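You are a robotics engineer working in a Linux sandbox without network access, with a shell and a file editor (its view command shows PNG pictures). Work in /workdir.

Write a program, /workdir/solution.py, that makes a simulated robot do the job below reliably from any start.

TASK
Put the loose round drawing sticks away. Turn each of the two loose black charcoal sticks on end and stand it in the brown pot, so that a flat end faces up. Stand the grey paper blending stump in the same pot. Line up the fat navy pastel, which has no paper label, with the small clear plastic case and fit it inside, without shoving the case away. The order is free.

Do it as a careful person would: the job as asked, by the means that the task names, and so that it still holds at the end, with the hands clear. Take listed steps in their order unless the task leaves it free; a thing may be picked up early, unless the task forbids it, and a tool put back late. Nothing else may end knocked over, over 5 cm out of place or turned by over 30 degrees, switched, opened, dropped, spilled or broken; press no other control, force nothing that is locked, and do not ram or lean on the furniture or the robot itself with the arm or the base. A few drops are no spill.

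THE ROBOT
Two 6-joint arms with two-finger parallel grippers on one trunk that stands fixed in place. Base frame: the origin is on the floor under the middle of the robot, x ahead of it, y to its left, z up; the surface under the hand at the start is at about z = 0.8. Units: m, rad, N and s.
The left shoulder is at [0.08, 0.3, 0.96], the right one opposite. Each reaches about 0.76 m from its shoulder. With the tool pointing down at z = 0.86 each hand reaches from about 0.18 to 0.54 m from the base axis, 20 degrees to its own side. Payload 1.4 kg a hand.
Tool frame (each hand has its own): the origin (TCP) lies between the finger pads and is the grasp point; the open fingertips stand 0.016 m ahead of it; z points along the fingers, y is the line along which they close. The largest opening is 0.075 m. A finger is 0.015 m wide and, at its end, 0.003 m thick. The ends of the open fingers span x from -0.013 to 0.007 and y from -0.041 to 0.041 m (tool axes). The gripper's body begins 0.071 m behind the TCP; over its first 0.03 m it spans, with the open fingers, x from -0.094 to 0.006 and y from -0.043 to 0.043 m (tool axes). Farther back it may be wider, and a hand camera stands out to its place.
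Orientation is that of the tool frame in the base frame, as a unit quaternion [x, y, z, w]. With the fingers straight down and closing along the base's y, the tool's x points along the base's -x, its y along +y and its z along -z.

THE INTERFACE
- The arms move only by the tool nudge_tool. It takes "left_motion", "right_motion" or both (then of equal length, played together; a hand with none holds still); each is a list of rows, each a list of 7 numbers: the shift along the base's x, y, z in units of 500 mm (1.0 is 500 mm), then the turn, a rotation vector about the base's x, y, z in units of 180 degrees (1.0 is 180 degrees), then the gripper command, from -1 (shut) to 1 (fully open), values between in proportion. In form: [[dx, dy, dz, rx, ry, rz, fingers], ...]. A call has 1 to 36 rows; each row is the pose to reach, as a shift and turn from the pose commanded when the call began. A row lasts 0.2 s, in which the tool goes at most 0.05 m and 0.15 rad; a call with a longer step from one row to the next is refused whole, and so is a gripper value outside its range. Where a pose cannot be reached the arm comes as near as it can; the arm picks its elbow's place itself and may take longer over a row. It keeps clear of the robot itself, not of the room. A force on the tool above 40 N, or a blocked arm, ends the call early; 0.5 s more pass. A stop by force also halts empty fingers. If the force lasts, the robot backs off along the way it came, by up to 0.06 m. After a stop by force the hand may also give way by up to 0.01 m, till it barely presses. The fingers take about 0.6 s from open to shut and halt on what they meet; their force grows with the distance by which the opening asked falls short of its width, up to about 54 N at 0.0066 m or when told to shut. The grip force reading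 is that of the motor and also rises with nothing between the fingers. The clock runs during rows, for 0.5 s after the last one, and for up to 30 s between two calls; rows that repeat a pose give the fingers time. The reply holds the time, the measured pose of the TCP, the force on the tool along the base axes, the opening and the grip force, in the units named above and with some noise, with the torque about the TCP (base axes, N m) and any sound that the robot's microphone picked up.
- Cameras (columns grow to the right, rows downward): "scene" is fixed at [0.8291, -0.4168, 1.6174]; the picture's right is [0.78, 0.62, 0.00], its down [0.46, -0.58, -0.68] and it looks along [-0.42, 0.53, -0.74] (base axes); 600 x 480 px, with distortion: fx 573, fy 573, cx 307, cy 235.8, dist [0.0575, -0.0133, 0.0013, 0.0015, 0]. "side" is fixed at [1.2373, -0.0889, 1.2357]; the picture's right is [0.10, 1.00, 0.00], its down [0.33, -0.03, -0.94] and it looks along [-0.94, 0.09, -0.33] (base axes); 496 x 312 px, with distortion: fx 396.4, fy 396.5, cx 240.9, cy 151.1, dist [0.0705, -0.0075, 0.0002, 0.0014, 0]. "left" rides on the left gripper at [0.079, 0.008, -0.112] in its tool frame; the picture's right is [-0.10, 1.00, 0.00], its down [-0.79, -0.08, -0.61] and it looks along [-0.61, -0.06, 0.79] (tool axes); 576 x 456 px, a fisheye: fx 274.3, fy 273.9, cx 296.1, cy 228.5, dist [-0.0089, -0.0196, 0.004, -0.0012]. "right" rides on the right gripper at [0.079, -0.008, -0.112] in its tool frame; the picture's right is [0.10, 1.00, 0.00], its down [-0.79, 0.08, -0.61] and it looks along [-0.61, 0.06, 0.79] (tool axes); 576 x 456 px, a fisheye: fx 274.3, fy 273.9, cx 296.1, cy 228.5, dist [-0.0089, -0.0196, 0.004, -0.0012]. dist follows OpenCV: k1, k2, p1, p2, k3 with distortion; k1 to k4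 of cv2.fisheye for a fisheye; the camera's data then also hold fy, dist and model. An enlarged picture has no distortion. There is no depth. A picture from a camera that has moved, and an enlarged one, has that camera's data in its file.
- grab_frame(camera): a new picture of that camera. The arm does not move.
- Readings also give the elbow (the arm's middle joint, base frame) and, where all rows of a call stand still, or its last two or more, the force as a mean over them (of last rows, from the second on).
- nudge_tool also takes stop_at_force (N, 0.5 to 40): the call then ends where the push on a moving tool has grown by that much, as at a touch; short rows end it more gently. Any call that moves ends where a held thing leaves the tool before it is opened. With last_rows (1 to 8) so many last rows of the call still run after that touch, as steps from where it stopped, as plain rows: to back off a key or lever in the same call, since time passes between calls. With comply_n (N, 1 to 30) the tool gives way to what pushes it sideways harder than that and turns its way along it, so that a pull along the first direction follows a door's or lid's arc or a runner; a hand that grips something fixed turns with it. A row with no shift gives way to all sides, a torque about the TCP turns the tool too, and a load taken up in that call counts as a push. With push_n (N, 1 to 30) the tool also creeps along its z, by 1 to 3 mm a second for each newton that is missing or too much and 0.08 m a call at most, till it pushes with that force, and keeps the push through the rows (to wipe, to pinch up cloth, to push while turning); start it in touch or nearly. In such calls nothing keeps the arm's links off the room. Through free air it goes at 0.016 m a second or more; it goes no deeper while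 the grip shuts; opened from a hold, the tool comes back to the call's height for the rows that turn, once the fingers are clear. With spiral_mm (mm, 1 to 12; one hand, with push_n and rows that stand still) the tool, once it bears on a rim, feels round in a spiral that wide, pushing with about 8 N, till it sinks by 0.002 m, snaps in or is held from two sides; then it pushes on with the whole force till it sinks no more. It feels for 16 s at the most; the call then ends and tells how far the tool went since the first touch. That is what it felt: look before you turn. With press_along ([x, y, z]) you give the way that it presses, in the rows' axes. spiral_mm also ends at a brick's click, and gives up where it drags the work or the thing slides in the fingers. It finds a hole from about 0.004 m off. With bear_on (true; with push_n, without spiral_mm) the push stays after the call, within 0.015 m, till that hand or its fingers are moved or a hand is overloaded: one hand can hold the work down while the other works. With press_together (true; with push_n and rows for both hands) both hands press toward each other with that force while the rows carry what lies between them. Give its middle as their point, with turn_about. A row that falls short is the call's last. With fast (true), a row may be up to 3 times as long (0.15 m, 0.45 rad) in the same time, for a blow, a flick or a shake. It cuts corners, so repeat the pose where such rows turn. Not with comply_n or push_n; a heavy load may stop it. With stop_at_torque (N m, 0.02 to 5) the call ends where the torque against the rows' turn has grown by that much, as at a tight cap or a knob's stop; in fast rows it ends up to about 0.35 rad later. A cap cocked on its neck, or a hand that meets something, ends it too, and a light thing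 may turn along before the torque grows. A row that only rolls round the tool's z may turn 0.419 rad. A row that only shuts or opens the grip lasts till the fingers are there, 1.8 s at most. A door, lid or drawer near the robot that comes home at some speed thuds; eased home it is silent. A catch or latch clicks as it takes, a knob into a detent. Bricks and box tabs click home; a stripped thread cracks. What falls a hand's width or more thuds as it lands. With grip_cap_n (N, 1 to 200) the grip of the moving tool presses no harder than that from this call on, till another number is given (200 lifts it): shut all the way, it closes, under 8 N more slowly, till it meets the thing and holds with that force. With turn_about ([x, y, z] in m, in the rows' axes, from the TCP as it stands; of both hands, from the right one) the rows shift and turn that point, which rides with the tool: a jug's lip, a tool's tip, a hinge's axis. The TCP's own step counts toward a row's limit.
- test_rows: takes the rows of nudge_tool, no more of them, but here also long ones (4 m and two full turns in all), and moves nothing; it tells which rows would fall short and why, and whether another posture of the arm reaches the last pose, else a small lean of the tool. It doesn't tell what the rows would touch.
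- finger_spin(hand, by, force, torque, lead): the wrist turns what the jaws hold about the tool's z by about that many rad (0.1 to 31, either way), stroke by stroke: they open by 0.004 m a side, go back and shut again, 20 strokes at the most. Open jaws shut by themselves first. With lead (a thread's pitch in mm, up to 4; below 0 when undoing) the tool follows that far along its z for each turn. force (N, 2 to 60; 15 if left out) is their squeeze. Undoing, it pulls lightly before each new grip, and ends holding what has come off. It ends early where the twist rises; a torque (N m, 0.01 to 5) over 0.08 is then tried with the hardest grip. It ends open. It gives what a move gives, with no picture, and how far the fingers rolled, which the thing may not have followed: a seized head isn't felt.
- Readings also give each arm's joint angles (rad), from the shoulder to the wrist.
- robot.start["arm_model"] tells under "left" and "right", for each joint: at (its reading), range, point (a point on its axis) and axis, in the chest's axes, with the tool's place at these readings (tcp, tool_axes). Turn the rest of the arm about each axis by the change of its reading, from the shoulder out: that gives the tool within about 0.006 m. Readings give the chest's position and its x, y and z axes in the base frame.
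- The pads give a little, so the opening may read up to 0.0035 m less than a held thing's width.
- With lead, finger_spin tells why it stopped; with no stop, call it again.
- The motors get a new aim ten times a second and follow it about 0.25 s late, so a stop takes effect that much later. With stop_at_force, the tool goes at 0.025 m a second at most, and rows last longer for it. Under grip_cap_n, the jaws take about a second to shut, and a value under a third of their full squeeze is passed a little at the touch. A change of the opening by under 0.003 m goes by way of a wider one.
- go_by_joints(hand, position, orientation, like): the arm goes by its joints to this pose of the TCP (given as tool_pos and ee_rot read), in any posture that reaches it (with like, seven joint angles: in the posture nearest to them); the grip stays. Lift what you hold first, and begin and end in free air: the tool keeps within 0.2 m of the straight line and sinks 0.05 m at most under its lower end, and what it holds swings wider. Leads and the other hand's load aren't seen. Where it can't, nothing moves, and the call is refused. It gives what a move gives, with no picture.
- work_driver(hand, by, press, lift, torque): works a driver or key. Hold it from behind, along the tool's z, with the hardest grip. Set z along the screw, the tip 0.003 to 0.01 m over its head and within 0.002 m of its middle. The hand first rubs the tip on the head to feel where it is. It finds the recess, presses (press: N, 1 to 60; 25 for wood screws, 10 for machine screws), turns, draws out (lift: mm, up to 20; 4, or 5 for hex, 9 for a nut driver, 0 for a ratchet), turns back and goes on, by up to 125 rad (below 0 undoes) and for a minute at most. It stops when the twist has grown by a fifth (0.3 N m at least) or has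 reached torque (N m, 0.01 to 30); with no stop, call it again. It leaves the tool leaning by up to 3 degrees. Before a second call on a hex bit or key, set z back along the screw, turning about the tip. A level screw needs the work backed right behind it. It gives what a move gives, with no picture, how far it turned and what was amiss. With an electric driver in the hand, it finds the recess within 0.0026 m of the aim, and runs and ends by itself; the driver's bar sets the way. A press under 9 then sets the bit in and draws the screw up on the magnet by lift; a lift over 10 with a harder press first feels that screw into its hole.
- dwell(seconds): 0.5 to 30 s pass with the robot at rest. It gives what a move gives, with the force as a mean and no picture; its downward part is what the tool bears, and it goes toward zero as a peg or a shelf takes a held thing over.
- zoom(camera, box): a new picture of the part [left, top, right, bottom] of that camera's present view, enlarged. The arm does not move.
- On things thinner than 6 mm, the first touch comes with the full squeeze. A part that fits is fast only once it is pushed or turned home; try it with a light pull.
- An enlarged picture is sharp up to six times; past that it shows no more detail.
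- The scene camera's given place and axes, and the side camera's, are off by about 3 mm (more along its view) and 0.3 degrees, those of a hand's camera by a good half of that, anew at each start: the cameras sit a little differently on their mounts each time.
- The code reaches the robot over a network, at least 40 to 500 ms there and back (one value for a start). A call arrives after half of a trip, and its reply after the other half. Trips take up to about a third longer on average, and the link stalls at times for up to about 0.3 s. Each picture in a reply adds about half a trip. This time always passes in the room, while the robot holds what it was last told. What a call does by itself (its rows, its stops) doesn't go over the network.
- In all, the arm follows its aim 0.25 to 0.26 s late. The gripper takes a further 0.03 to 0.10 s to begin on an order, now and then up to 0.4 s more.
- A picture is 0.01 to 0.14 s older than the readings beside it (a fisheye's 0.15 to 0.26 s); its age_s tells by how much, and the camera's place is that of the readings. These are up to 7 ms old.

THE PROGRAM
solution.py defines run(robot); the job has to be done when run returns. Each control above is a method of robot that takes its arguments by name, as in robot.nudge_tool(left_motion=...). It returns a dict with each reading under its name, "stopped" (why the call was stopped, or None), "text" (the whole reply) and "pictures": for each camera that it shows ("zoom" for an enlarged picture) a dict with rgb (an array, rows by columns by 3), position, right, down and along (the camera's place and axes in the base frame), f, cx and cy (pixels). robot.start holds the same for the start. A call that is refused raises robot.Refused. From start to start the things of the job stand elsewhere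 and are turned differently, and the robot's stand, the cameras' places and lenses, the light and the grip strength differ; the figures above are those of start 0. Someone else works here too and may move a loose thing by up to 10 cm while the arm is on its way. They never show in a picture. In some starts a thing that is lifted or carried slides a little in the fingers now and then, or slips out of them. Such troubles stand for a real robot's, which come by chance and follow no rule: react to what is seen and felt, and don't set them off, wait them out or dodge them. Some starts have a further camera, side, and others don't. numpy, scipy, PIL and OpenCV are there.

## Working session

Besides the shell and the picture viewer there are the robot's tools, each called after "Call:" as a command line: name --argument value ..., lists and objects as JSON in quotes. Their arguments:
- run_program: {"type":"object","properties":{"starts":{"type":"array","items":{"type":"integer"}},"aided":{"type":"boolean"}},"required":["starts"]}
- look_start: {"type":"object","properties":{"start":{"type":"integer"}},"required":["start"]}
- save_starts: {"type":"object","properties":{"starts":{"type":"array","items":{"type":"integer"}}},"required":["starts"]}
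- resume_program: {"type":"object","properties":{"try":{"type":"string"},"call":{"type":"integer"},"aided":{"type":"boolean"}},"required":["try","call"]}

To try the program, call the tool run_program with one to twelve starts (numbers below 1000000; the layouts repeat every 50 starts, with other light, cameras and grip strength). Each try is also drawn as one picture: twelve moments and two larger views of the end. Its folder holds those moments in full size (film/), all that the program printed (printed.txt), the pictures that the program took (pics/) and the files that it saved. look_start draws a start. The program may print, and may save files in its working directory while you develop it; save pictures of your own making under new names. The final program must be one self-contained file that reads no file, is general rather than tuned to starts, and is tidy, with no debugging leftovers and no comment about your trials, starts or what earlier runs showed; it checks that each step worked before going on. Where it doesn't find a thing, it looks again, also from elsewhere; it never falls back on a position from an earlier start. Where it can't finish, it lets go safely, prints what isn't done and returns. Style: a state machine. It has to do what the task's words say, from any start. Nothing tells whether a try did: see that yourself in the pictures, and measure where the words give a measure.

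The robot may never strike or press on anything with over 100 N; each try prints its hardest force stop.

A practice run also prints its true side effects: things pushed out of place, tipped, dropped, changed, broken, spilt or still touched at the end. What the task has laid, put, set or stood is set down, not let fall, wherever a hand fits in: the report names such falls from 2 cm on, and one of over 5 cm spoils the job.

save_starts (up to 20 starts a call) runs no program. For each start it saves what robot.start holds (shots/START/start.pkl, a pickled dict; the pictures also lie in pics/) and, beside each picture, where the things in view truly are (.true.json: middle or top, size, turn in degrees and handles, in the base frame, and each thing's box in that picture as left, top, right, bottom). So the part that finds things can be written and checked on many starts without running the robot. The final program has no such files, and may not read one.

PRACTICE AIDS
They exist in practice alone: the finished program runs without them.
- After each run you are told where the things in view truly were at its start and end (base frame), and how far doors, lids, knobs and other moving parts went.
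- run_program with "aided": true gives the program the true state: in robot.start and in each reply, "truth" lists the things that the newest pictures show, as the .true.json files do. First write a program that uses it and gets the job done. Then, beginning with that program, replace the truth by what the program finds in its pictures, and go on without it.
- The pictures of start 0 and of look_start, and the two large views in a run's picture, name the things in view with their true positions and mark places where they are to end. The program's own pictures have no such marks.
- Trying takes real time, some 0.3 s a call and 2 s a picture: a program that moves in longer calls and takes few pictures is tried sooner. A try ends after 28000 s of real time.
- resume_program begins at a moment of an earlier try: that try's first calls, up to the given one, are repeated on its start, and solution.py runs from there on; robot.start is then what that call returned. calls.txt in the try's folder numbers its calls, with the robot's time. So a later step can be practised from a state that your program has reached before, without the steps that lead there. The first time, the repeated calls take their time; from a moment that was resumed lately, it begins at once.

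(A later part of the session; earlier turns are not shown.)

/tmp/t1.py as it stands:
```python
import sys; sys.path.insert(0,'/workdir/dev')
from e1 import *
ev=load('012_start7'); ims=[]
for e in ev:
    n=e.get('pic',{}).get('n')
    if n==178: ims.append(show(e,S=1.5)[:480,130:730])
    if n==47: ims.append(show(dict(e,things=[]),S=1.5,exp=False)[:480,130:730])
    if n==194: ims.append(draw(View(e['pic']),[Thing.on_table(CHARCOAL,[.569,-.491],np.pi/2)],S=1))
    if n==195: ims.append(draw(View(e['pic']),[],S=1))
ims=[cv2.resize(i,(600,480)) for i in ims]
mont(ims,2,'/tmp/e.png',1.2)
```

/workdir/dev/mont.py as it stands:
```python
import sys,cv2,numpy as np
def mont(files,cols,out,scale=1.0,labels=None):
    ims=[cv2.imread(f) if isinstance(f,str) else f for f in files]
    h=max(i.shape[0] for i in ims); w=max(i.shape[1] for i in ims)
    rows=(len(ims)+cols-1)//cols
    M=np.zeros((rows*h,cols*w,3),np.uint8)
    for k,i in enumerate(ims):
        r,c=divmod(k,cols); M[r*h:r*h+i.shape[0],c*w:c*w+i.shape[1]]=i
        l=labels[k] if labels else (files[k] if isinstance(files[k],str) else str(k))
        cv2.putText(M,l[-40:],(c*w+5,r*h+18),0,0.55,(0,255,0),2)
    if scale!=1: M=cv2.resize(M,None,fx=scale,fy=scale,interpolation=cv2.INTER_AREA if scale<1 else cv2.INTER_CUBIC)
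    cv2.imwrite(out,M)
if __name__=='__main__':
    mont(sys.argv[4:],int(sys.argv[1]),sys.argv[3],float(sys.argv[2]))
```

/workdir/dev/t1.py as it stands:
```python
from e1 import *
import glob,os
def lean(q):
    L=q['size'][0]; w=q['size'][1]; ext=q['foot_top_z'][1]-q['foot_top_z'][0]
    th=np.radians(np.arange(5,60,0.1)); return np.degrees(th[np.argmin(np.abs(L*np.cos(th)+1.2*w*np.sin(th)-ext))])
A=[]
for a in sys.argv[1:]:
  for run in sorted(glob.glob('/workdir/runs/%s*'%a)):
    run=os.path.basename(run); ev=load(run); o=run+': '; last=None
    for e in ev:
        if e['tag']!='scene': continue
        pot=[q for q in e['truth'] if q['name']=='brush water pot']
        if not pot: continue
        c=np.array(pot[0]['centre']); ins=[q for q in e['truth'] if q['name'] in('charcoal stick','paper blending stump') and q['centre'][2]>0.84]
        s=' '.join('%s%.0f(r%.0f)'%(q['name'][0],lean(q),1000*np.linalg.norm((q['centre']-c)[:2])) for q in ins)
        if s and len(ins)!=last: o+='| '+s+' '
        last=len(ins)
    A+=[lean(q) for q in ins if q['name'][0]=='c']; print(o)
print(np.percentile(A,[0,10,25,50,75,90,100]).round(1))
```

```bash
cd /workdir/dev && python3 t1.py 022; cat ../runs/022_start129/log.txt | cut -c1-220 | sed -n 1,400p | grep -n -v "^  near" | sed -n 30,140p
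```

```text
022_start108: | c11(r24) | c11(r24) p18(r22) | c11(r7) c11(r24) p16(r23) 
022_start111: | c15(r22) | c27(r17) c15(r22) | c27(r19) c11(r23) p22(r20) 
022_start116: | c17(r20) | c17(r22) c24(r18) | c5(r26) c24(r18) p32(r14) 
022_start125: | c15(r24) | c33(r11) c15(r24) | c19(r21) c21(r20) p7(r6) 
022_start126: | c11(r4) | c60(r218) c28(r14) | c15(r23) c27(r18) p18(r22) 
022_start129: | c19(r21) | c15(r24) c19(r21) 
022_start132: | c11(r8) | c17(r21) c21(r21) | c11(r23) c21(r22) p23(r20) 
022_start141: | c17(r22) | c15(r22) c15(r24) | c11(r22) c11(r25) p16(r23) 
022_start142: | c17(r21) | c17(r21) c23(r18) | c21(r21) c23(r19) p18(r23) 
022_start145: | c5(r10) | c15(r22) c11(r23) | c17(r21) c11(r25) p22(r20) 
022_start146: | c15(r23) | c15(r23) c15(r23) | c15(r23) c15(r24) p23(r19) 
022_start147: | c11(r25) | c11(r26) c27(r17) | c30(r12) c23(r21) p16(r23) 
[ 5.5 11.1 11.1 15.9 21.5 26.1 30.4]
32:  gained True
33:  spot ch ch 473,160,805 y116 s0.90
34:  spot bl bl 410,101,807 y90 s0.91
35:  spot na na 358,37,812 y12 s0.81
36:  spot cl cl 528,-130,814 y123 s0.95
37:  edge 0.298 stood 1 boxed False things 5
38:CHOOSE #41 t=87
39:  plan ch 473,160,805 y116 s0.90 right b18 r-18 cost 4.8 
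40:APPROACH #41 t=87
41:  swing #42 r True to 492,114,864 miss -2.6,4.9,-0.5 gap34.2
43:GRIP #43 t=101
44:  touch #46 True misread 7.5 miss -2.0,-1.1,-4.4
46:  fingers #48 0 gap 9.0 at 490,134,820  =>  T[ch 476,172,805 y116 t108 f799] T[po 764,1,842 y32 t0]
47:STAND #49 t=114
48:  held #50 42.3,0.0,28.8 -> 44.8,-1.3,30.7 b19->20 s0.81  true-in-tool 34,-0,29 wt1  T[ch 475,173,866 y116 t108 f859]
49:  swing #51 r True to 620,-4,1020 miss 0.6,-5.2,13.7 gap9.0
50:  held #53 44.8,-1.3,30.7 -> 45.4,-1.3,31.5 b20->21 s0.81  true-in-tool 52,-2,32 wt72  T[ch 611,4,947 y-176 t97 f888]
51:  pot #53 po 772,7,855 y0 s0.74 d 7,12,13 tilt [ 0.  -0.8]  T[po 764,1,842 y32 t0]
52:  go #54 miss 1.7,1.5,-15.9  T[ch 755,-10,1018 y67 t79 f956] T[po 764,1,842 y32 t0]
53:  go #55 miss -2.3,0.6,11.0  T[ch 758,-10,955 y78 t80 f893] T[po 764,1,842 y32 t0]
54:  lower #63 left -1.0  T[ch 763,-7,869 y110 t83 f806] T[po 764,1,842 y32 t0]
55:  fingers #64 34 gap 33.9 at 752,-19,929  T[ch 763,-7,869 y110 t83 f806] T[po 764,1,842 y32 t0] =>  T[ch 765,-12,865 y110 t78 f804] T[po 764,1,842 y32 t0]
56:  go #65 miss -0.9,1.3,17.2  T[ch 763,-20,864 y96 t72 f804] T[po 764,1,842 y32 t0]
57:SURVEY #65 t=153
58:  swing #66 r True to 220,-470,950 miss -3.3,3.3,-8.9 gap38.0
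59:  spot po po 765,-5,842 y0 s0.76
60:  gained True
61:  spot ch 
62:  spot bl bl 410,101,807 y91 s0.91
63:  spot na na 358,37,812 y12 s0.81
64:  spot cl cl 528,-130,814 y123 s0.95
65:  edge 0.298 stood 2 boxed False things 4
66:CHOOSE #72 t=161
67:  plan bl 410,101,807 y91 s0.91 left b18 r0 cost 1.7 
68:APPROACH #72 t=161
69:  swing #73 l True to 409,146,862 miss -0.8,-1.8,-1.2 gap38.0
71:GRIP #74 t=174
72:  touch #76 True misread -1.0 miss -1.3,2.1,-0.1
74:  touch #79 True misread -2.0 miss 1.6,1.4,-0.1
76:  fingers #81 0 gap 13.3 at 416,153,816  =>  T[ch 763,-20,864 y96 t72 f804] T[po 764,1,842 y32 t0]
77:STAND #82 t=190
78:  held #84 39.5,0.0,23.8 -> 41.0,-2.0,26.1 b20->22 s0.70  true-in-tool 37,-7,25 wt4  T[bl 410,110,843 y-89 t12 f835]
79:   STOPPED stopped in row 18 (left hand): the held thing left the tool; the commanded pose is now the measured one
80:  swing #85 l False to 667,115,1027 miss 95.7,-13.1,56.3 gap0.0
81:LAY #85 t=196
82:SURVEY #85 t=196
83:  swing #86 l True to 220,470,950 miss 0.6,-0.6,-2.2 gap38.0
84:  spot po po 765,-5,842 y0 s0.76
85:  spot ch 
86:  spot bl bl 542,173,807 y125 s0.86
87:  spot na na 358,37,812 y12 s0.81
88:  spot cl cl 528,-130,814 y123 s0.95
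89:  edge 0.298 stood 2 boxed False things 4
90:CHOOSE #91 t=202
91:  plan na 358,37,812 y12 s0.81 right b0 r0 cost 0.0 
92:APPROACH #91 t=202
93:  swing #92 r True to 359,34,870 miss -0.2,0.3,-4.5 gap74.8
95:GRIP #93 t=217
96:  settle #96 r True to 357,55,825 miss -0.2,-0.9,-2.1 gap74.8
97:  settle #98 r True to 356,54,824 miss -0.3,-0.4,1.5 gap74.8
98:  settle #102 r True to 358,52,825 miss -1.3,-1.0,-3.5 gap74.8
99:  settle #107 r True to 358,52,826 miss 0.6,0.3,1.6 gap74.8
100:  fingers #110 0 gap 50.8 at 358,51,822  =>  T[bl 542,182,807 y-55 t57 f797] T[po 764,1,842 y32 t0]
101:ALIGN #111 t=251
102:  swing #112 r True to 522,-135,873 miss -0.1,-0.7,-0.1 gap50.8
103:  held #113 -5.7,0.0,10.6 -> -5.2,-1.3,9.8 b0->-0 s0.52  true-in-tool -2,-1,10 wt1  T[na 525,-133,863 y122 t12]
105:  case #113 cl 528,-121,818 y123 s0.70  T[cl 527,-122,813 y-57 t0]
106:  GAUGE -9.8,5.7,44.3 true -8,8,48 ct0
107:  settle #116 r True to 521,-123,857 miss 0.1,0.1,-3.1 gap50.8
108:  held #117 -5.2,-1.3,9.8 -> -1.2,-0.9,5.8 b-0->0 s0.63  true-in-tool -2,-5,10 wt0  T[na 526,-125,851 y115 t13]
110:  case #117 cl 527,-119,817 y125 s0.72  T[cl 527,-122,813 y-57 t0]
111:  GAUGE -0.3,5.0,36.2 true -2,2,36 ct0
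112:  settle #120 r True to 524,-119,848 miss 0.9,-0.1,5.3 gap50.8
113:  held #121 -1.2,-0.9,5.8 -> -3.2,-0.5,8.7 b0->0 s0.65  true-in-tool -1,-3,10 wt0  T[na 527,-119,833 y123 t12]
115:  case #121 cl 527,-120,817 y125 s0.66  T[cl 527,-122,813 y-57 t0]
116:  GAUGE 3.3,-2.1,15.8 true 3,-2,18 ct0
117:  settle #124 r True to 523,-122,850 miss -0.9,0.3,-2.2 gap50.8
118:  held #125 -3.2,-0.5,8.7 -> -3.3,-1.7,8.7 b0->0 s0.66  true-in-tool -1,-1,11 wt0  T[na 527,-122,842 y123 t13]
120:  case #125 cl 528,-121,817 y124 s0.71  T[cl 527,-122,813 y-57 t0]
121:  GAUGE -0.9,-0.2,25.9 true 0,0,27 ct0
122:INSERT #125 t=282
123:  go #126 miss -2.5,-0.1,-7.3  T[na 529,-122,837 y123 t13] T[cl 527,-122,813 y-57 t0]
124:  go #127 miss 0.4,0.9,2.3  T[na 528,-122,860 y123 t13] T[cl 527,-122,813 y-57 t0]
125:ALIGN #127 t=287
126:  swing #128 r True to 523,-132,871 miss 0.3,-2.0,1.5 gap50.8
127:  held #129 -3.3,-1.7,8.7 -> -2.2,-1.8,7.6 b0->0 s0.65  true-in-tool -1,-1,10 wt0  T[na 525,-129,861 y122 t9]
129:  case #129 cl 528,-121,817 y123 s0.72  T[cl 527,-122,813 y-57 t0]
130:  GAUGE -6.0,5.9,43.9 true -5,5,46 ct0
131:  settle #132 r True to 524,-121,855 miss -0.3,-0.4,-3.1 gap50.8
132:  held #133 -2.2,-1.8,7.6 -> -2.6,0.7,8.5 b0->0 s0.63  true-in-tool -0,-4,11 wt0  T[na 528,-123,849 y120 t10]
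134:  case #133 cl 527,-118,817 y125 s0.72  T[cl 527,-122,813 y-57 t0]
135:  GAUGE 0.9,-0.4,32.4 true -1,-0,34 ct0
136:  settle #135 r True to 523,-121,850 miss -0.5,-0.2,0.5 gap50.8
137:  held #136 -2.6,0.7,8.5 -> -4.0,-2.1,10.1 b0->0 s0.67  true-in-tool -0,-4,10 wt0  T[na 528,-123,840 y123 t10]
139:  case #136 cl 527,-119,817 y124 s0.71  T[cl 527,-122,813 y-57 t0]
140:  GAUGE -2.2,-2.2,22.0 true -1,-0,25 ct0
141:  settle #139 r True to 521,-120,851 miss -0.9,-1.1,-2.7 gap50.8
142:  held #140 -4.0,-2.1,10.1 -> -3.2,-2.2,8.9 b0->0 s0.67  true-in-tool 0,-4,10 wt0  T[na 525,-121,844 y122 t10]
144:  case #140 cl 525,-120,817 y123 s0.73  T[cl 525,-123,813 y-57 t0]
145:  GAUGE -0.2,-2.4,26.9 true 2,-1,29 ct0
146:  settle #142 r True to 519,-120,850 miss 0.7,0.2,0.5 gap50.8
147:  held #143 -3.2,-2.2,8.9 -> -3.2,-2.2,8.9 b0->0 s0.65  true-in-tool -0,-3,10 wt0  T[na 522,-122,840 y122 t10]
149:  case #143 cl 525,-120,817 y124 s0.69  T[cl 525,-123,813 y-57 t0]
150:  GAUGE 1.3,0.9,23.0 true 2,2,25 ct0
151:INSERT #143 t=320
152:  go #144 miss -2.0,-0.0,-5.3  T[na 525,-121,835 y123 t10] T[cl 525,-123,813 y-57 t0]
153:  go #145 miss -1.2,-0.8,-4.2  T[na 525,-121,834 y123 t10] T[cl 525,-123,813 y-57 t0]
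154:  go #146 miss 0.5,0.0,2.0  T[na 524,-122,834 y124 t10] T[cl 525,-123,813 y-57 t0]
155:  fingers #147 63 gap 62.9 at 520,-121,843  T[na 524,-122,834 y124 t10] T[cl 525,-123,813 y-57 t0] =>  T[na 523,-122,815 y124 t11] T[cl 525,-123,813 y-57 t0]
156:  go #148 miss 0.2,0.3,1.4  T[na 523,-122,815 y124 t11] T[cl 525,-123,813 y-57 t0]
157:  fingers #149 75 gap 74.8 at 519,-121,860  T[na 523,-122,815 y124 t11] T[cl 525,-123,813 y-57 t0] =>  T[na 523,-122,815 y124 t11] T[cl 525,-123,813 y-57 t0]
```

View /workdir/runs/022_start129/film.png

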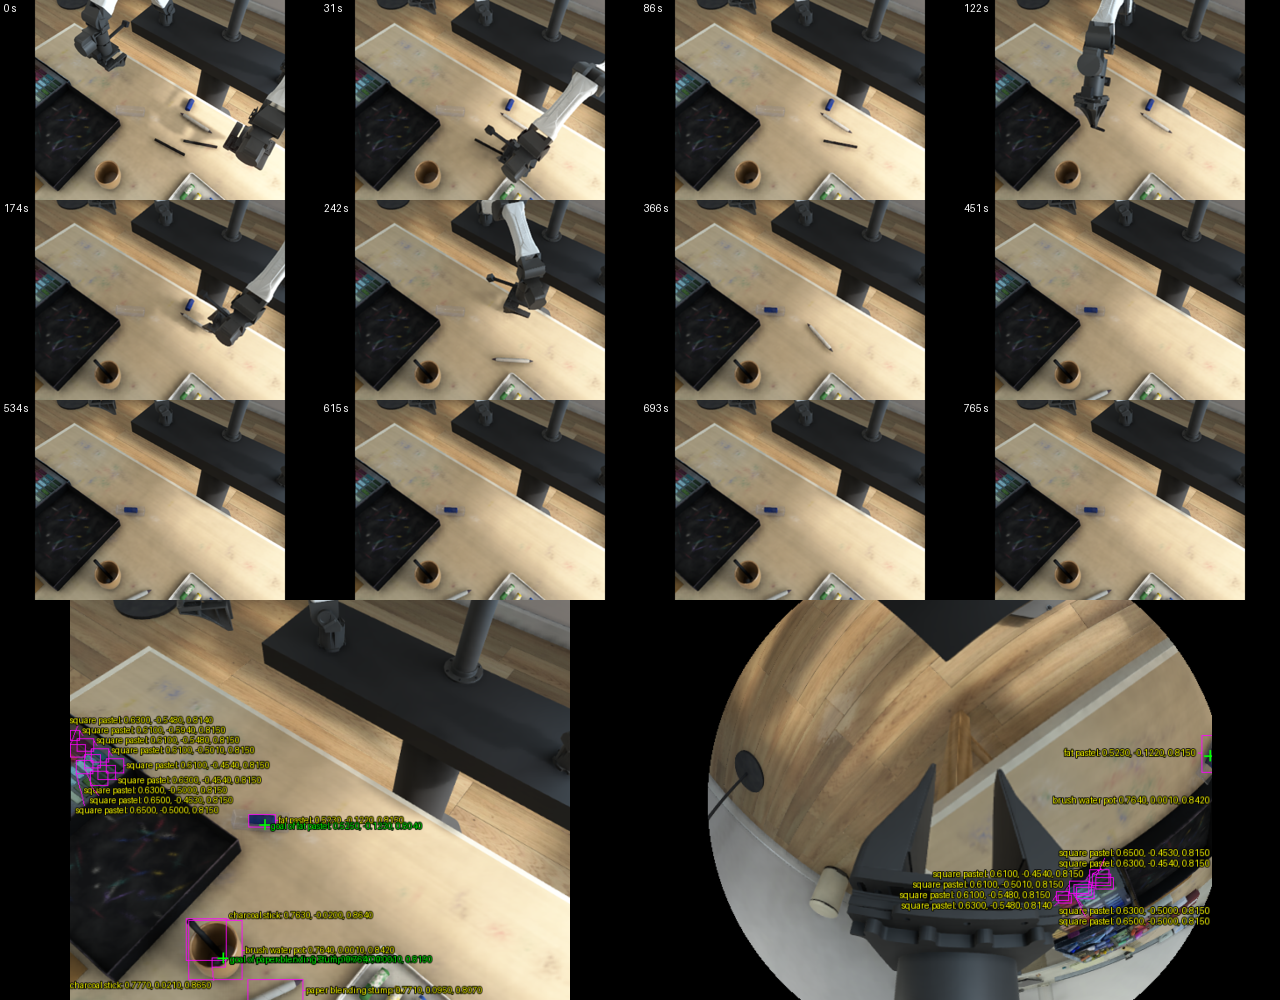

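```bash
cd /workdir/runs && for r in 022_start129 022_start147 022_start108 022_start125; do echo "== $r"; grep -B9 -A8 "STOPPED" $r/log.txt | grep -v "spot\|edge" | cut -c1-230; done
```

```text
== 022_start129
  near #74 bl 410,109,804 y88 s0.94 d 0.9,8.0,-3.0  T[bl 410,110,807 y-90 t0 f800]
GRIP #74 t=174
  touch #76 True misread -1.0 miss -1.3,2.1,-0.1
  near #77 bl 407,109,803 y87 s0.96 d -3.5,0.1,-4.0  T[bl 410,110,807 y-90 t0 f800]
  touch #79 True misread -2.0 miss 1.6,1.4,-0.1
  near #80 bl 406,108,803 y87 s0.96 d -1.3,-1.0,-4.5  T[bl 410,110,807 y-90 t0 f800]
  fingers #81 0 gap 13.3 at 416,153,816  =>  T[ch 763,-20,864 y96 t72 f804] T[po 764,1,842 y32 t0]
STAND #82 t=190
  held #84 39.5,0.0,23.8 -> 41.0,-2.0,26.1 b20->22 s0.70  true-in-tool 37,-7,25 wt4  T[bl 410,110,843 y-89 t12 f835]
   STOPPED stopped in row 18 (left hand): the held thing left the tool; the commanded pose is now the measured one
  swing #85 l False to 667,115,1027 miss 95.7,-13.1,56.3 gap0.0
LAY #85 t=196
SURVEY #85 t=196
  swing #86 l True to 220,470,950 miss 0.6,-0.6,-2.2 gap38.0
--
  near #170 bl 498,92,802 y73 s0.94 d 1.5,6.0,-5.5  T[bl 497,95,807 y-104 t103 f799]
GRIP #170 t=379
  touch #172 True misread -2.4 miss -1.9,2.2,-0.1
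  near #173 bl 495,92,802 y73 s0.94 d -2.9,-0.2,-5.0  T[bl 497,95,807 y-104 t103 f799]
  touch #175 True misread -3.4 miss 1.3,-2.1,-0.0
  near #176 bl 494,92,802 y73 s0.94 d -0.8,-0.3,-5.5  T[bl 497,95,807 y-104 t103 f799]
  fingers #177 0 gap 13.3 at 515,136,816  =>  T[na 523,-122,815 y124 t11] T[cl 525,-123,813 y-57 t0]
STAND #178 t=395
  held #179 42.4,0.0,24.1 -> 39.9,-0.1,24.5 b19->20 s0.68  true-in-tool 37,-3,25 wt2  T[bl 495,94,840 y-105 t133 f829]
   STOPPED stopped in row 25 (left hand): the held thing left the tool; the commanded pose is now the measured one
   SOUND None .0]]
heard: thud
stopped in row 25 (left hand): the held thing left the tool; the commanded pose is now the measured one
  swing #180 l False to 669,112,1025 miss 6.6,-4.0,-4.8 gap0.0
LAY #180 t=401
SURVEY #180 t=401
  swing #181 l True to 220,470,950 miss 0.4,-0.9,-1.3 gap38.0
== 022_start147
APPROACH #77 t=167
  swing #78 l True to 362,45,862 miss -2.7,-0.7,-2.5 gap38.1
  near #80 bl 352,0,803 y80 s0.94 d -0.3,0.6,-4.5  T[bl 349,-3,807 y78 t0 f800]
GRIP #80 t=180
  touch #83 True misread -4.7 miss 1.2,-1.0,-0.2
  near #85 bl 354,-3,805 y79 s0.95 d 2.1,-2.8,-2.0  T[bl 349,-3,807 y78 t0 f800]
  fingers #86 0 gap 13.4 at 353,47,816  =>  T[ch 601,-3,862 y-132 t86 f804] T[po 610,11,842 y-125 t0]
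STAND #87 t=194
  held #89 41.0,0.0,28.0 -> 40.9,0.5,28.1 b24->24 s0.66  true-in-tool 44,6,31 wt1  T[bl 342,-6,850 y78 t46 f838]
   STOPPED stopped in row 8 (left hand): the held thing left the tool; the commanded pose is now the measured one
  swing #90 l False to 549,123,1027 miss 156.1,74.6,138.0 gap0.0
LAY #90 t=198
SURVEY #90 t=198
  swing #91 l True to 220,470,950 miss -0.5,0.5,0.5 gap38.1
== 022_start108
CHOOSE #52 t=78
  plan bl 358,220,807 y32 s0.57 left b18 r0 cost 0.2 
APPROACH #52 t=78
  swing #53 l True to 397,244,862 miss 0.4,-3.8,-2.3 gap37.8
  near #54 bl 365,225,800 y32 s0.82 d 7.2,5.2,-7.5  T[bl 366,225,807 y-149 t0 f800]
GRIP #54 t=90
  touch #56 True misread -2.3 miss -2.6,1.1,-0.0
  near #58 bl 364,224,802 y32 s0.68 d -1.2,-0.9,-5.0  T[bl 366,225,807 y-149 t0 f800]
  fingers #59 0 gap 13.2 at 405,249,817  =>  T[ch 547,33,805 y-62 t0 f800] T[po 721,-9,842 y-155 t0]
   STOPPED stopped in row 8 (left hand): the held thing left the tool; the commanded pose is now the measured one
LAY #60 t=101
SURVEY #60 t=101
  swing #61 l True to 220,470,950 miss -2.3,0.2,0.0 gap38.1
== 022_start125
CHOOSE #147 t=291
  plan bl 376,-27,807 y64 s0.81 left b18 r0 cost 0.8 
APPROACH #147 t=291
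  swing #148 l True to 396,14,862 miss -1.4,-1.3,-1.6 gap38.0
  near #150 bl 370,-19,807 y62 s0.91 d -5.7,8.1,-0.5  T[bl 373,-24,807 y64 t51 f797]
GRIP #150 t=302
  touch #152 True misread -1.9 miss 2.9,0.8,-0.0
  near #154 bl 373,-20,806 y62 s0.92 d 2.1,-1.7,-1.0  T[bl 373,-24,807 y64 t51 f797]
  fingers #155 0 gap 13.3 at 384,22,816  =>  T[bl 363,-23,807 y66 t35 f797] T[po 766,75,842 y-133 t0]
   STOPPED stopped in row 8 (left hand): the held thing left the tool; the commanded pose is now the measured one
LAY #156 t=313
SURVEY #156 t=313
  swing #157 l True to 220,470,950 miss -1.0,0.5,-0.8 gap38.0
```

```bash
cd /workdir/runs && grep -c "left the tool" 0*/calls.txt | grep -v ":0" ; echo; grep -l "left the tool" 0*/log.txt | tr '\n' ' '; echo; ls -d 0* | wc -l; sed -n '/^CHOOSE #18[0-9]/,$p' 022_start129/log.txt | grep -v "spot po\|spot ch\|spot cl\|spot na" | cut -c1-200 | head -50
```

```text
010_start2/log.txt 012_start18/log.txt 013_start25/log.txt 014_start11/log.txt 014_start8/log.txt 022_start108/log.txt 022_start125/log.txt 022_start129/log.txt 022_start147/log.txt 
108
```

```bash
cd /workdir/runs && for r in 010_start2 012_start18 013_start25 014_start11 014_start8; do echo "== $r"; grep -B6 -A1 "left the tool" $r/log.txt | grep -v "spot\|edge" | cut -c1-200; done; for r in 021*; do echo -n "$r $(wc -l < $r/calls.txt); "; done; echo; head -5 021_start1000/calls.txt | cut -c1-300
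```

```text
== 010_start2
  near #57 bl 486,-2,818 y173 s0.93 d 3.8,-14.8,11.0  T[bl 485,3,807 y175 t0 f800]
GRIP #57 t=127
  touch #60 True misread 2.7 miss 0.8,-0.6,-3.0
  near #61 bl 483,-3,814 y173 s0.87 d -2.9,-1.1,6.6  T[bl 485,3,807 y175 t0 f800]
  fingers #62 0 gap 13.0 at 488,-0,819  =>  T[bl 485,6,807 y175 t11 f799] T[po 738,138,842 y87 t0]
LAY #63 t=137
   STOPPED stopped in row 9 (left hand): the held thing left the tool; the commanded pose is now the measured one
  swing #64 l False to 462,31,861 miss -17.6,16.6,-22.0 gap0.0
== 012_start18
  swing #64 l True to 414,72,863 miss -2.7,-0.1,-2.0 gap37.9
  near #65 bl 361,57,807 y4 s0.84 d -8.2,-9.8,-0.5  T[bl 365,63,807 y6 t0 f800]
GRIP #65 t=136
  touch #67 True misread -2.2 miss -2.0,1.3,-1.4
  near #68 bl 360,56,807 y4 s0.74 d -1.9,-0.8,0.0  T[bl 365,63,807 y6 t0 f800]
  fingers #69 0 gap 13.3 at 408,60,818  =>  T[bl 365,61,807 y7 t3 f800] T[po 652,37,842 y-104 t0]
   STOPPED stopped in row 6 (left hand): the held thing left the tool; the commanded pose is now the measured one
SURVEY #70 t=146
== 013_start25
  swing #96 l True to 220,470,950 miss -3.4,4.6,1.0 gap37.8
  swing #97 r True to 478,86,864 miss -0.6,4.3,10.1 gap33.8
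  near #98 ch 455,131,815 y123 s0.98 d 4.4,3.2,9.9  T[ch 453,130,805 y-52 t58 f798]
GRIP #98 t=221
  touch #102 True misread 3.4 miss -1.7,-1.8,-4.6
  near #103 ch 455,132,811 y122 s0.97 d 0.5,0.8,5.6  T[ch 453,130,805 y-52 t58 f798]
   STOPPED stopped in row 1 (right hand): the held thing left the tool; the commanded pose is now the measured one
  fingers #104 0 gap 0.0 at 482,90,826  =>  T[ch 444,123,805 y-53 t29 f798] T[po 766,75,842 y-133 t0]
== 014_start11
  pot #184 None d  tilt   T[po 723,83,842 y93 t0]
RELOCATE #184 t=394
  swing #185 r True to 567,-475,874 miss -3.1,-14.5,2.8 gap6.5
STAND #187 t=398
  held #188 31.7,-5.0,44.9 -> 51.5,-6.6,43.3 b34->21 s0.50  true-in-tool 491,185,181 wt8  T[ch 738,68,864 y121 t72 f803]
   STOPPED stopped in row 7 (right hand): the held thing left the tool; the commanded pose is now the measured one
  swing #189 r False to 591,78,1034 miss -24.5,485.8,77.4 gap0.0
== 014_start8
  touch #103 True misread 9.8 miss -1.3,2.7,-4.6
  near #104 ch 549,49,807 y119 s0.97 d -2.8,0.9,2.2  T[ch 547,33,805 y-62 t0 f800]
   STOPPED stopped in row 10 (right hand): the force on the tool passed its limit at 40 N (the readings are from after the stop); the commanded pose is now the measured one
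  touch #108 True misread 10.3 miss 0.4,-2.4,-4.2
  near #109 ch 549,49,807 y119 s0.97 d -0.3,0.7,1.7  T[ch 547,33,805 y-62 t0 f800]
  fingers #110 0 gap 8.6 at 548,48,823  =>  T[na 359,-104,815 y-155 t84] T[cl 360,-105,813 y-155 t0]
   STOPPED stopped in row 6 (right hand): the held thing left the tool; the commanded pose is now the measured one
LAY #111 t=228
021_start1000 184; 021_start1001 178; 021_start1005 139; 021_start1007 153; 021_start1010 175; 021_start1012 192; 021_start1013 216; 021_start1021 172; 021_start1023 180; 021_start1027 156; 021_start1038 158; 021_start1043 167; 
1 4.9 s nudge_tool
2 5.8 s go_by_joints
3 11.2 s nudge_tool
4 12.6 s go_by_joints
5 12.8 s grab_frame
```

```bash
cd /workdir && sed -n 1,120p src/b_vision.py; cat dev/e1.py; cat dev/e2.py
```

```text
# ------------------------------------------------------------------ the things

def rod(profile):
    """Surface points of a body round the x axis, from (x, radius) pairs."""
    around = np.linspace(0, 2 * np.pi, 24, endpoint=False)
    return np.array([[x, r * np.cos(a), r * np.sin(a)] for x, r in profile for a in around])


def vase(profile):
    """Surface points of a body round the z axis, from (z, radius) pairs."""
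    return rod(profile)[:, ::-1]


def box(length, width, height, corner):
    """Surface points of a box with rounded upright edges."""
    return np.array([[sx * (length / 2 - corner + corner * np.cos(a)),
                      sy * (width / 2 - corner + corner * np.sin(a)), sz * height / 2]
                     for sx, sy, sz in product((-1, 1), repeat=3)
                     for a in np.linspace(0, np.pi / 2, 4)])


@dataclass(frozen=True, eq=False)
class Part:
    """A convex piece of a thing. Its cue weighs by how much it is lighter, bluer, and either
    lighter or darker than its surroundings; steps beyond its limits belong to other things."""
    points: np.ndarray
    cue: tuple
    limits: tuple
    probes: int

    def step(self, inner, outer, dim):
        """How much a change of colour looks like this part's edge (-1 to 1); NaN if hidden."""
        change = inner - outer
        value = np.tanh(change @ np.float32(self.cue[:2]) + self.cue[2] * np.abs(change[..., 0]))
        value[(np.abs(change) > self.limits).any(-1)] = 0
        value[outer[..., 0] < dim] = 0.15
        return value


@dataclass(frozen=True, eq=False)
class Kind:
    """A sort of thing, with the ranges by which its colour differs from the table's."""
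    name: str
    length: float
    width: float
    height: float
    parts: tuple
    lightness: tuple
    blueness: tuple
    least_score: float

    def suits(self, contrast):
        light, blue = np.moveaxis(contrast, -1, 0)
        return ((self.lightness[0] < light) & (light < self.lightness[1])
                & (self.blueness[0] < blue) & (blue < self.blueness[1]))


CHARCOAL = Kind("charcoal stick", 0.124, 0.010, 0.010,
                (Part(rod([(-0.0605, 0.0046), (0.0605, 0.0046)]), (-1.8, 0, 0), (9, 0.8), 64),),
                (-9, -0.6), (-0.5, 0.8), 0.55)
STUMP = Kind("blending stump", 0.145, 0.014, 0.014,
             (Part(rod([(-0.0725, 0.001), (-0.052, 0.007), (0.052, 0.007), (0.0725, 0.001)]),
                   (0, 6, 4), (1.5, 0.45), 56),),
             (-1.1, 0.8), (-0.15, 0.45), 0.5)
STUMP_TIPS = tuple(Part(rod([(x, 0.005)]), (-2.5, 0, 0), (9, 0.6), 7) for x in (-0.0585, 0.0585))
PASTEL = Kind("navy pastel", 0.051, 0.023, 0.023,
              (Part(rod([(-0.0252, 0.009), (-0.024, 0.0107), (0.024, 0.0107), (0.0252, 0.009)]),
                    (0, 2.2, 0), (9, 9), 48),),
              (-2.6, 0), (0.4, 9), 0.5)
CASE = Kind("clear case", 0.112, 0.032, 0.027,
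            (Part(box(0.1106, 0.031, 0.025, 0.003) + 0.001 * UP, (-1, 20, 0), (0.45, 0.3), 96),),
            (-0.4, 0.35), (-0.04, 0.3), 0.45)
POT = Kind("pot", 0.075, 0.075, 0.085,
           (Part(vase([(-0.0425, 0.028), (-0.0275, 0.0325), (0.0025, 0.0375), (0.0425, 0.037)]),
                 (0, -6, 1.5), (9, 9), 64),
            Part(vase([(0.0425, 0.033)]), (-2, 0, 0), (9, 9), 32)),
           (-3, 0.9), (-9, 0.3), 0.45)
STICKS = (CHARCOAL, STUMP)


@dataclass(eq=False)
class Thing:
    """A thing as seen. Its pose lies at its middle, with x along its length."""
    kind: Kind
    pose: np.ndarray
    score: float = 0.0

    @classmethod
    def on_table(cls, kind, place, yaw):
        return cls(kind, shift([*place[:2], TABLE + kind.height / 2]) @ turn(yaw * UP))

    @property
    def middle(self):
        return origin(self.pose)

    @property
    def yaw(self):
        return np.arctan2(self.pose[1, 0], self.pose[0, 0])

    @property
    def surface(self):
        return carry(self.pose, np.concatenate([part.points for part in self.kind.parts]))

    def laid_flat(self):
        """The same thing at the height of the table."""
        return Thing(self.kind, Thing.on_table(self.kind, self.middle, self.yaw).pose, self.score)

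    def distance_to(self, points):
        """Level distance from points to the thing's footprint, taken as a capsule."""
        offset = (np.asarray(points) - self.middle)[..., :2]
        axis = heading(self.yaw)[:2]
        half = (self.kind.length - self.kind.width) / 2
        along = np.clip(offset @ axis, -half, half)
        return np.linalg.norm(offset - along[..., None] * axis, axis=-1) - self.kind.width / 2

    def coincides(self, other):
        parallel = self.kind is POT or abs(line_angle(self.yaw - other.yaw)) < 0.25
        return parallel and self.distance_to(other.middle) < 0.003


import sys,pickle,numpy as np,cv2
sys.path.insert(0,'/workdir/dev')
from sol import *
from mont import mont
K={k.name:k for k in (CHARCOAL,STUMP,PASTEL,CASE,POT)}
def load(run): return pickle.load(open('/workdir/runs/%s/ev.pkl'%run,'rb'))
def view_of(e):
    v=View(e['pic']); v.eye=e['eye']; m=np.unpackbits(e['nan'])[:v.colours[...,0].size].reshape(v.colours.shape[:2]).astype(bool); v.colours[m]=np.nan; return v
def draw(v,things,col=(0,255,0),img=None,S=2,gain=1):
    if img is None:
        img=cv2.resize(np.uint8(np.clip(v.picture['rgb'][...,::-1].astype(float)*gain,0,255)),None,fx=S,fy=S,interpolation=cv2.INTER_CUBIC)
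    for t in things:
        for part,spots,n in outlines(v,t.kind,t.pose):
            for p in v.pixels(spots): cv2.circle(img,tuple(np.int32(np.round((p+.5)*S-.5))),1,col,-1)
    return img
def show(e,S=2,exp=True,gain=1):
    v=view_of(e); img=draw(v,[Thing(K[n],p,s) for n,p,s in e['things']],S=S,gain=gain)
    if exp and e['tag'] in('near','pot'): draw(v,[Thing(K[e['exp'][0]],e['exp'][1])],(0,0,255),img,S)
    return img
if __name__=='__main__':
    ev=load(sys.argv[1]); ns=[int(a) for a in sys.argv[2:]]; ims=[]
    for n in ns:
        es=[e for e in ev if e.get('pic',{}).get('n')==n]; img=show(es[0])
        for e in es[1:]: draw(view_of(e),[Thing(K[n],p,s) for n,p,s in e['things']],(0,255,255),img)
        cv2.putText(img,str(n),(10,30),0,1,(0,0,255),2); ims.append(img)
    h=max(i.shape[0] for i in ims); w=max(i.shape[1] for i in ims); ims=[cv2.copyMakeBorder(i,0,h-i.shape[0],0,w-i.shape[1],0) for i in ims]
    c=1 if len(ims)==1 else 2 if len(ims)<=4 else 3
    while len(ims)%c: ims.append(np.zeros_like(ims[0]))
    out=np.vstack([np.hstack(ims[i:i+c]) for i in range(0,len(ims),c)]); f=min(1,1700/out.shape[1]); cv2.imwrite('/tmp/e.png',cv2.resize(out,None,fx=f,fy=f,interpolation=cv2.INTER_AREA))
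from e1 import *
ims=[]
for a in sys.argv[1:]:
    run,n=a.split(':'); e=[e for e in load(run) if e.get('pic',{}).get('n')==int(n)][0]; img=show(e); cv2.putText(img,a,(10,30),0,1,(0,0,255),2); ims.append(img)
    if e['tag']=='near':
        v=view_of(e); ex=Thing(K[e['exp'][0]],e['exp'][1])
        print(a,[('%s s%.2f free%d'%(np.round((t.middle-ex.middle)*1000),t.score,lies_free(v,t))) for t in [fit_lying(v,g,True) for g in rough_places(v,ex.kind,ex.middle[:2],(0.03,0.03),3)]])
h=max(i.shape[0] for i in ims); w=max(i.shape[1] for i in ims); ims=[cv2.copyMakeBorder(i,0,h-i.shape[0],0,w-i.shape[1],0) for i in ims]
c=1 if len(ims)==1 else 2 if len(ims)<=4 else 3
while len(ims)%c: ims.append(np.zeros_like(ims[0]))
out=np.vstack([np.hstack(ims[i:i+c]) for i in range(0,len(ims),c)]); f=min(1,1600/out.shape[1]); cv2.imwrite('/tmp/e.png',cv2.resize(out,None,fx=f,fy=f,interpolation=cv2.INTER_AREA))
```

```bash
cd /workdir/runs && for r in 022_start129 022_start147 022_start108 022_start125; do echo "== $r"; grep -B3 "left the tool" $r/moves.txt | cut -c1-420; done; cd ../dev; python3 e2.py 022_start129:84 022_start129:179 022_start147:89 022_start129:80
```

```text
== 022_start129
#79 t184.1 go<_g<rise l rows2 cmd -0,0,-6 got -0,-1,-0 at 407,153,815 F [-2  2 11]  T[ch 763,-20,864 y96 t72 f804] T[po 764,1,842 y32 t0] | el1.94 
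#81 t187.8 set_fingers<_set<grip l rows1 cmd 0,0,0 got 9,0,-1 at 416,153,814 F [1 2 8]  T[ch 763,-20,864 y96 t72 f804] T[po 764,1,842 y32 t0] | el1.94 
#82 t190.2 go<_g<rise l rows8 cmd 3,-0,64 got -10,2,38 at 406,155,853 F [-1  0 -3]  T[bl 410,110,843 y-89 t12 f835] T[po 764,1,842 y32 t0] | el1.87 
#85 t195.7 swing<g<stand l rows33 cmd 258,-37,179 got 165,-26,118 at 571,128,971 F [ 8 -1  2]  T[bl 542,182,807 y-55 t57 f797] T[po 764,1,842 y32 t0] | el1.19 stopped in row 18 (left hand): the held thing left the tool; the commanded pose is now the measured one
--
#175 t389.1 go<_g<rise l rows2 cmd -0,0,-6 got -0,-0,-1 at 507,138,814 F [6 2 8]  T[na 523,-122,815 y124 t11] T[cl 525,-123,813 y-57 t0] | el1.09 
#177 t392.6 set_fingers<_set<grip l rows1 cmd 0,0,0 got 8,-2,-1 at 515,136,813 F [1 1 6]  T[na 523,-122,815 y124 t11] T[cl 525,-123,813 y-57 t0] | el1.10 
#178 t395.0 go<_g<rise l rows8 cmd 3,-0,65 got -10,1,36 at 505,136,849 F [-1  0 -2]  T[bl 495,94,840 y-105 t133 f829] T[po 764,1,842 y32 t0] | el0.98 
#180 t401.4 swing<g<stand l rows30 cmd 161,-22,179 got 157,-20,181 at 662,116,1030 F [11 -3  4]  T[bl 771,95,807 y151 t103 f799] T[po 764,1,842 y32 t0] | el0.73 heard: thud / stopped in row 25 (left hand): the held thing left the tool; the commanded pose is now the measured one
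== 022_start147
#83 t187.3 go<_g<rise l rows2 cmd -0,0,-6 got 0,0,-0 at 359,46,812 F [-1  3  8]  T[ch 601,-3,862 y-132 t86 f804] T[po 610,11,842 y-125 t0] | el2.00 
#86 t191.7 set_fingers<_set<grip l rows1 cmd -0,0,0 got -6,1,-1 at 353,47,812 F [-1  4  8]  T[ch 601,-3,862 y-132 t86 f804] T[po 610,11,842 y-125 t0] | el2.00 
#87 t194.1 go<_g<rise l rows8 cmd 2,-1,65 got 2,-2,44 at 356,45,856 F [-1  1 -2]  T[bl 342,-6,849 y78 t46 f838] T[po 610,11,842 y-125 t0] | el1.93 
#90 t197.9 swing<g<stand l rows33 cmd 189,79,174 got 37,3,33 at 392,48,889 F [-1  0  0]  T[bl 365,3,807 y71 t109 f798] T[po 610,11,842 y-125 t0] | el1.81 stopped in row 8 (left hand): the held thing left the tool; the commanded pose is now the measured one
== 022_start108
#55 t93.7 go<_g<touch_table l rows10 cmd 8,2,-51 got 10,1,-49 at 407,248,815 F [1 1 1]  T[ch 547,33,805 y-62 t0 f800] T[po 721,-9,842 y-155 t0] | el1.41 
#56 t94.7 go<_g<rise l rows2 cmd -0,0,-6 got 0,-0,-0 at 407,248,815 F [2 0 4]  T[ch 547,33,805 y-62 t0 f800] T[po 721,-9,842 y-155 t0] | el1.41 
#59 t98.1 set_fingers<_set<grip l rows1 cmd -0,0,0 got -2,1,-0 at 405,249,814 F [1 0 4]  T[ch 547,33,805 y-62 t0 f800] T[po 721,-9,842 y-155 t0] | el1.41 
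#60 t100.9 go<_g<rise l rows8 cmd 2,-0,65 got -1,-1,51 at 404,248,866 F [ 0  0 -1]  T[bl 369,228,807 y-149 t15 f798] T[po 721,-9,842 y-155 t0] | el1.31 stopped in row 8 (left hand): the held thing left the tool; the commanded pose is now the measured one
== 022_start125
#151 t305.7 go<_g<touch_table l rows10 cmd -7,7,-50 got -9,5,-48 at 389,21,815 F [1 0 3]  T[bl 373,-24,807 y64 t51 f797] T[po 766,75,842 y-133 t0] | el1.56 
#152 t306.7 go<_g<rise l rows2 cmd -0,0,-6 got 0,0,-0 at 389,21,815 F [-1  1  7]  T[bl 373,-24,807 y64 t51 f797] T[po 766,75,842 y-133 t0] | el1.56 
#155 t310.0 set_fingers<_set<grip l rows1 cmd -0,0,0 got -5,1,-1 at 384,22,814 F [0 1 4]  T[bl 363,-23,807 y66 t35 f797] T[po 766,75,842 y-133 t0] | el1.57 
#156 t312.6 go<_g<rise l rows8 cmd 2,-1,65 got 3,1,45 at 387,23,860 F [0 0 1]  T[bl 368,-18,807 y64 t55 f797] T[po 766,75,842 y-133 t0] | el1.47 stopped in row 8 (left hand): the held thing left the tool; the commanded pose is now the measured one
022_start129:80 ['[-1. -1. -4.] s0.96 free1', '[-1. -1. -5.] s0.96 free1', '[-1. -1. -5.] s0.96 free1']
```

View /tmp/e.png

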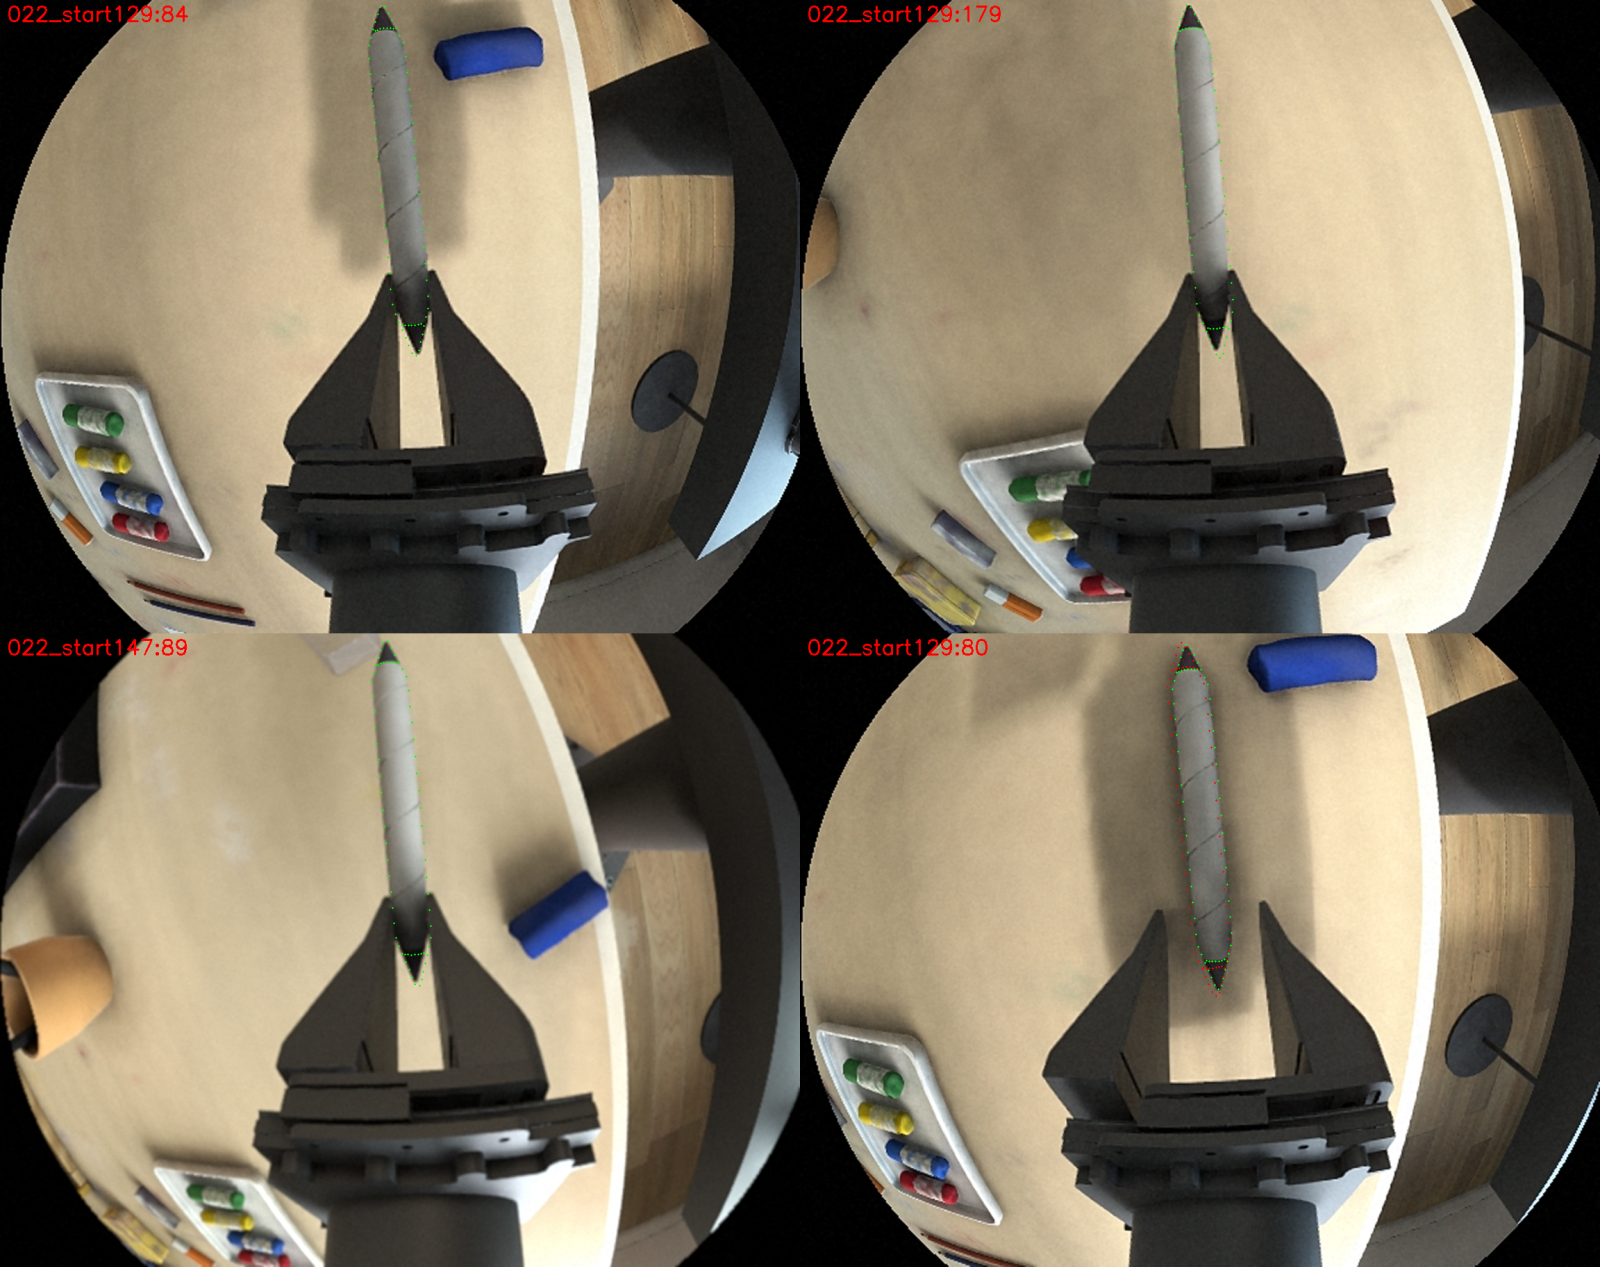

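```bash
cd /workdir/runs && python3 - <<'E'
import glob,re,os
import numpy as np
from collections import Counter
C=Counter()
for run in sorted(glob.glob('01[5-9]*')+glob.glob('02*')):
    if not os.path.exists(run+'/log.txt'): continue
    kind=None; out=[]; cur=None
    for l in open(run+'/log.txt'):
        m=re.match(r'  plan (\w\w)',l)
        if m: kind=m.group(1)
        if re.match(r'  fingers #\d+ 0 gap',l):
            cur=[kind,l.split()[4]]; out.append(cur); C[kind]+=1
        m=re.match(r'  held #(\d+) (\S+) -> (\S+) b(\S+)->(\S+) s(\S+)\s*(?:true-in-tool (\S+))?',l)
        if m and cur and kind!='na':
            a,b=[np.array(x.split(','),float) for x in m.group(2,3)]
            if np.linalg.norm((a-b)[[0,2]])>5 or abs(float(m.group(4))-float(m.group(5)))>6: cur.append('slid#%s %s b%s>%s'%(m.group(1),(b-a).round(0)[[0,2]],m.group(4),m.group(5)))
        if 'left the tool' in l and 'STOPPED' in l and cur: cur.append('LOST')
    o=[c for c in out if len(c)>2]
    if o: print(run,o)
print(C)
E
```

```text
018_start11 [['ch', '8.9', 'slid#70 [3. 5.] b10>16'], ['bl', '13.2', 'slid#101 [4. 3.] b23>24', 'slid#104 [-4. -3.] b24>23']]
018_start14 [['bl', '13.1', 'slid#106 [4. 4.] b19>22'], ['ch', '9.0', 'slid#175 [5. 3.] b20>21']]
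018_start39 [['bl', '13.2', 'slid#20 [4. 5.] b18>23']]
019_start16 [['ch', '8.8', 'slid#19 [5. 5.] b14>18', 'slid#22 [5. 3.] b18>20']]
019_start26 [['ch', '8.9', 'slid#28 [-2.  5.] b20>26'], ['ch', '9.0', 'slid#68 [4. 6.] b15>21'], ['bl', '13.3', 'slid#165 [-2.  6.] b17>25']]
019_start32 [['ch', '9.0', 'slid#20 [3. 6.] b24>29']]
020_start19 [['ch', '8.8', 'slid#21 [5. 2.] b18>19']]
020_start36 [['ch', '9.0', 'slid#24 [5. 1.] b19>19'], ['bl', '13.3', 'slid#96 [4. 3.] b24>25']]
020_start40 [['bl', '13.2', 'slid#54 [-5. 11.] b19>37']]
020_start41 [['ch', '8.9', 'slid#57 [6. 4.] b23>25']]
020_start49 [['bl', '13.2', 'slid#86 [-8. 12.] b24>42']]
022_start108 [['bl', '13.2', 'LOST']]
022_start116 [['bl', '13.3', 'slid#91 [2. 5.] b13>19']]
022_start125 [['ch', '8.8', 'slid#74 [8. 9.] b16>23', 'slid#78 [4. 6.] b23>27'], ['bl', '13.3', 'LOST']]
022_start126 [['bl', '13.3', 'slid#102 [-5. 11.] b19>35', 'slid#105 [3. 5.] b35>38']]
022_start129 [['bl', '13.3', 'LOST'], ['bl', '13.3', 'LOST']]
022_start142 [['ch', '9.2', 'slid#21 [ 2. -6.] b19>11']]
022_start147 [['bl', '13.4', 'LOST']]
Counter({'ch': 95, 'bl': 57, 'na': 44})
```

```bash
cd /workdir && for r in runs/021*; do echo -n "${r#runs/021_start}:$(grep -c go_by $r/calls.txt) "; done; echo; cat > solution.py <<'E'
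import numpy as np
from scipy.spatial.transform import Rotation
def run(robot):
    def show(tag,r):
        t=[q for q in r.get('truth',[]) if q['name']=='paper blending stump']
        R=Rotation.from_quat(r['left_ee_rot']).as_matrix(); p=np.array(r['left_tool_pos'])
        print(tag,'t%.1f'%r['time'],'gap%.1f'%(1000*r['left_finger_gap']),'F',r['left_grasp_force'],np.round(1000*(np.array(t[0]['centre'])-p)@R,1) if t else '',r['stopped'] and r['stopped'][:60])
        return r['left_finger_gap']>0.005
    show('start',robot.start)
    def go(rows,**k): return robot.nudge_tool(left_motion=[[0,0,z/0.5,0,0,0,-1] for z in rows],**k)
    show('still',go([0]*30))
    for i in range(4):
        if not show('slow',go([0.01,0.02,0.03,0.04,0.05,0.04,0.03,0.02,0.01,0]*3)): return
    for i in range(2):
        if not show('shake',go([0.1,0.1,0,0]*4,fast=True)): return
E
```

```text
1000:6 1001:8 1005:6 1007:7 1010:7 1012:9 1013:10 1021:7 1023:7 1027:7 1038:7 1043:8 
```

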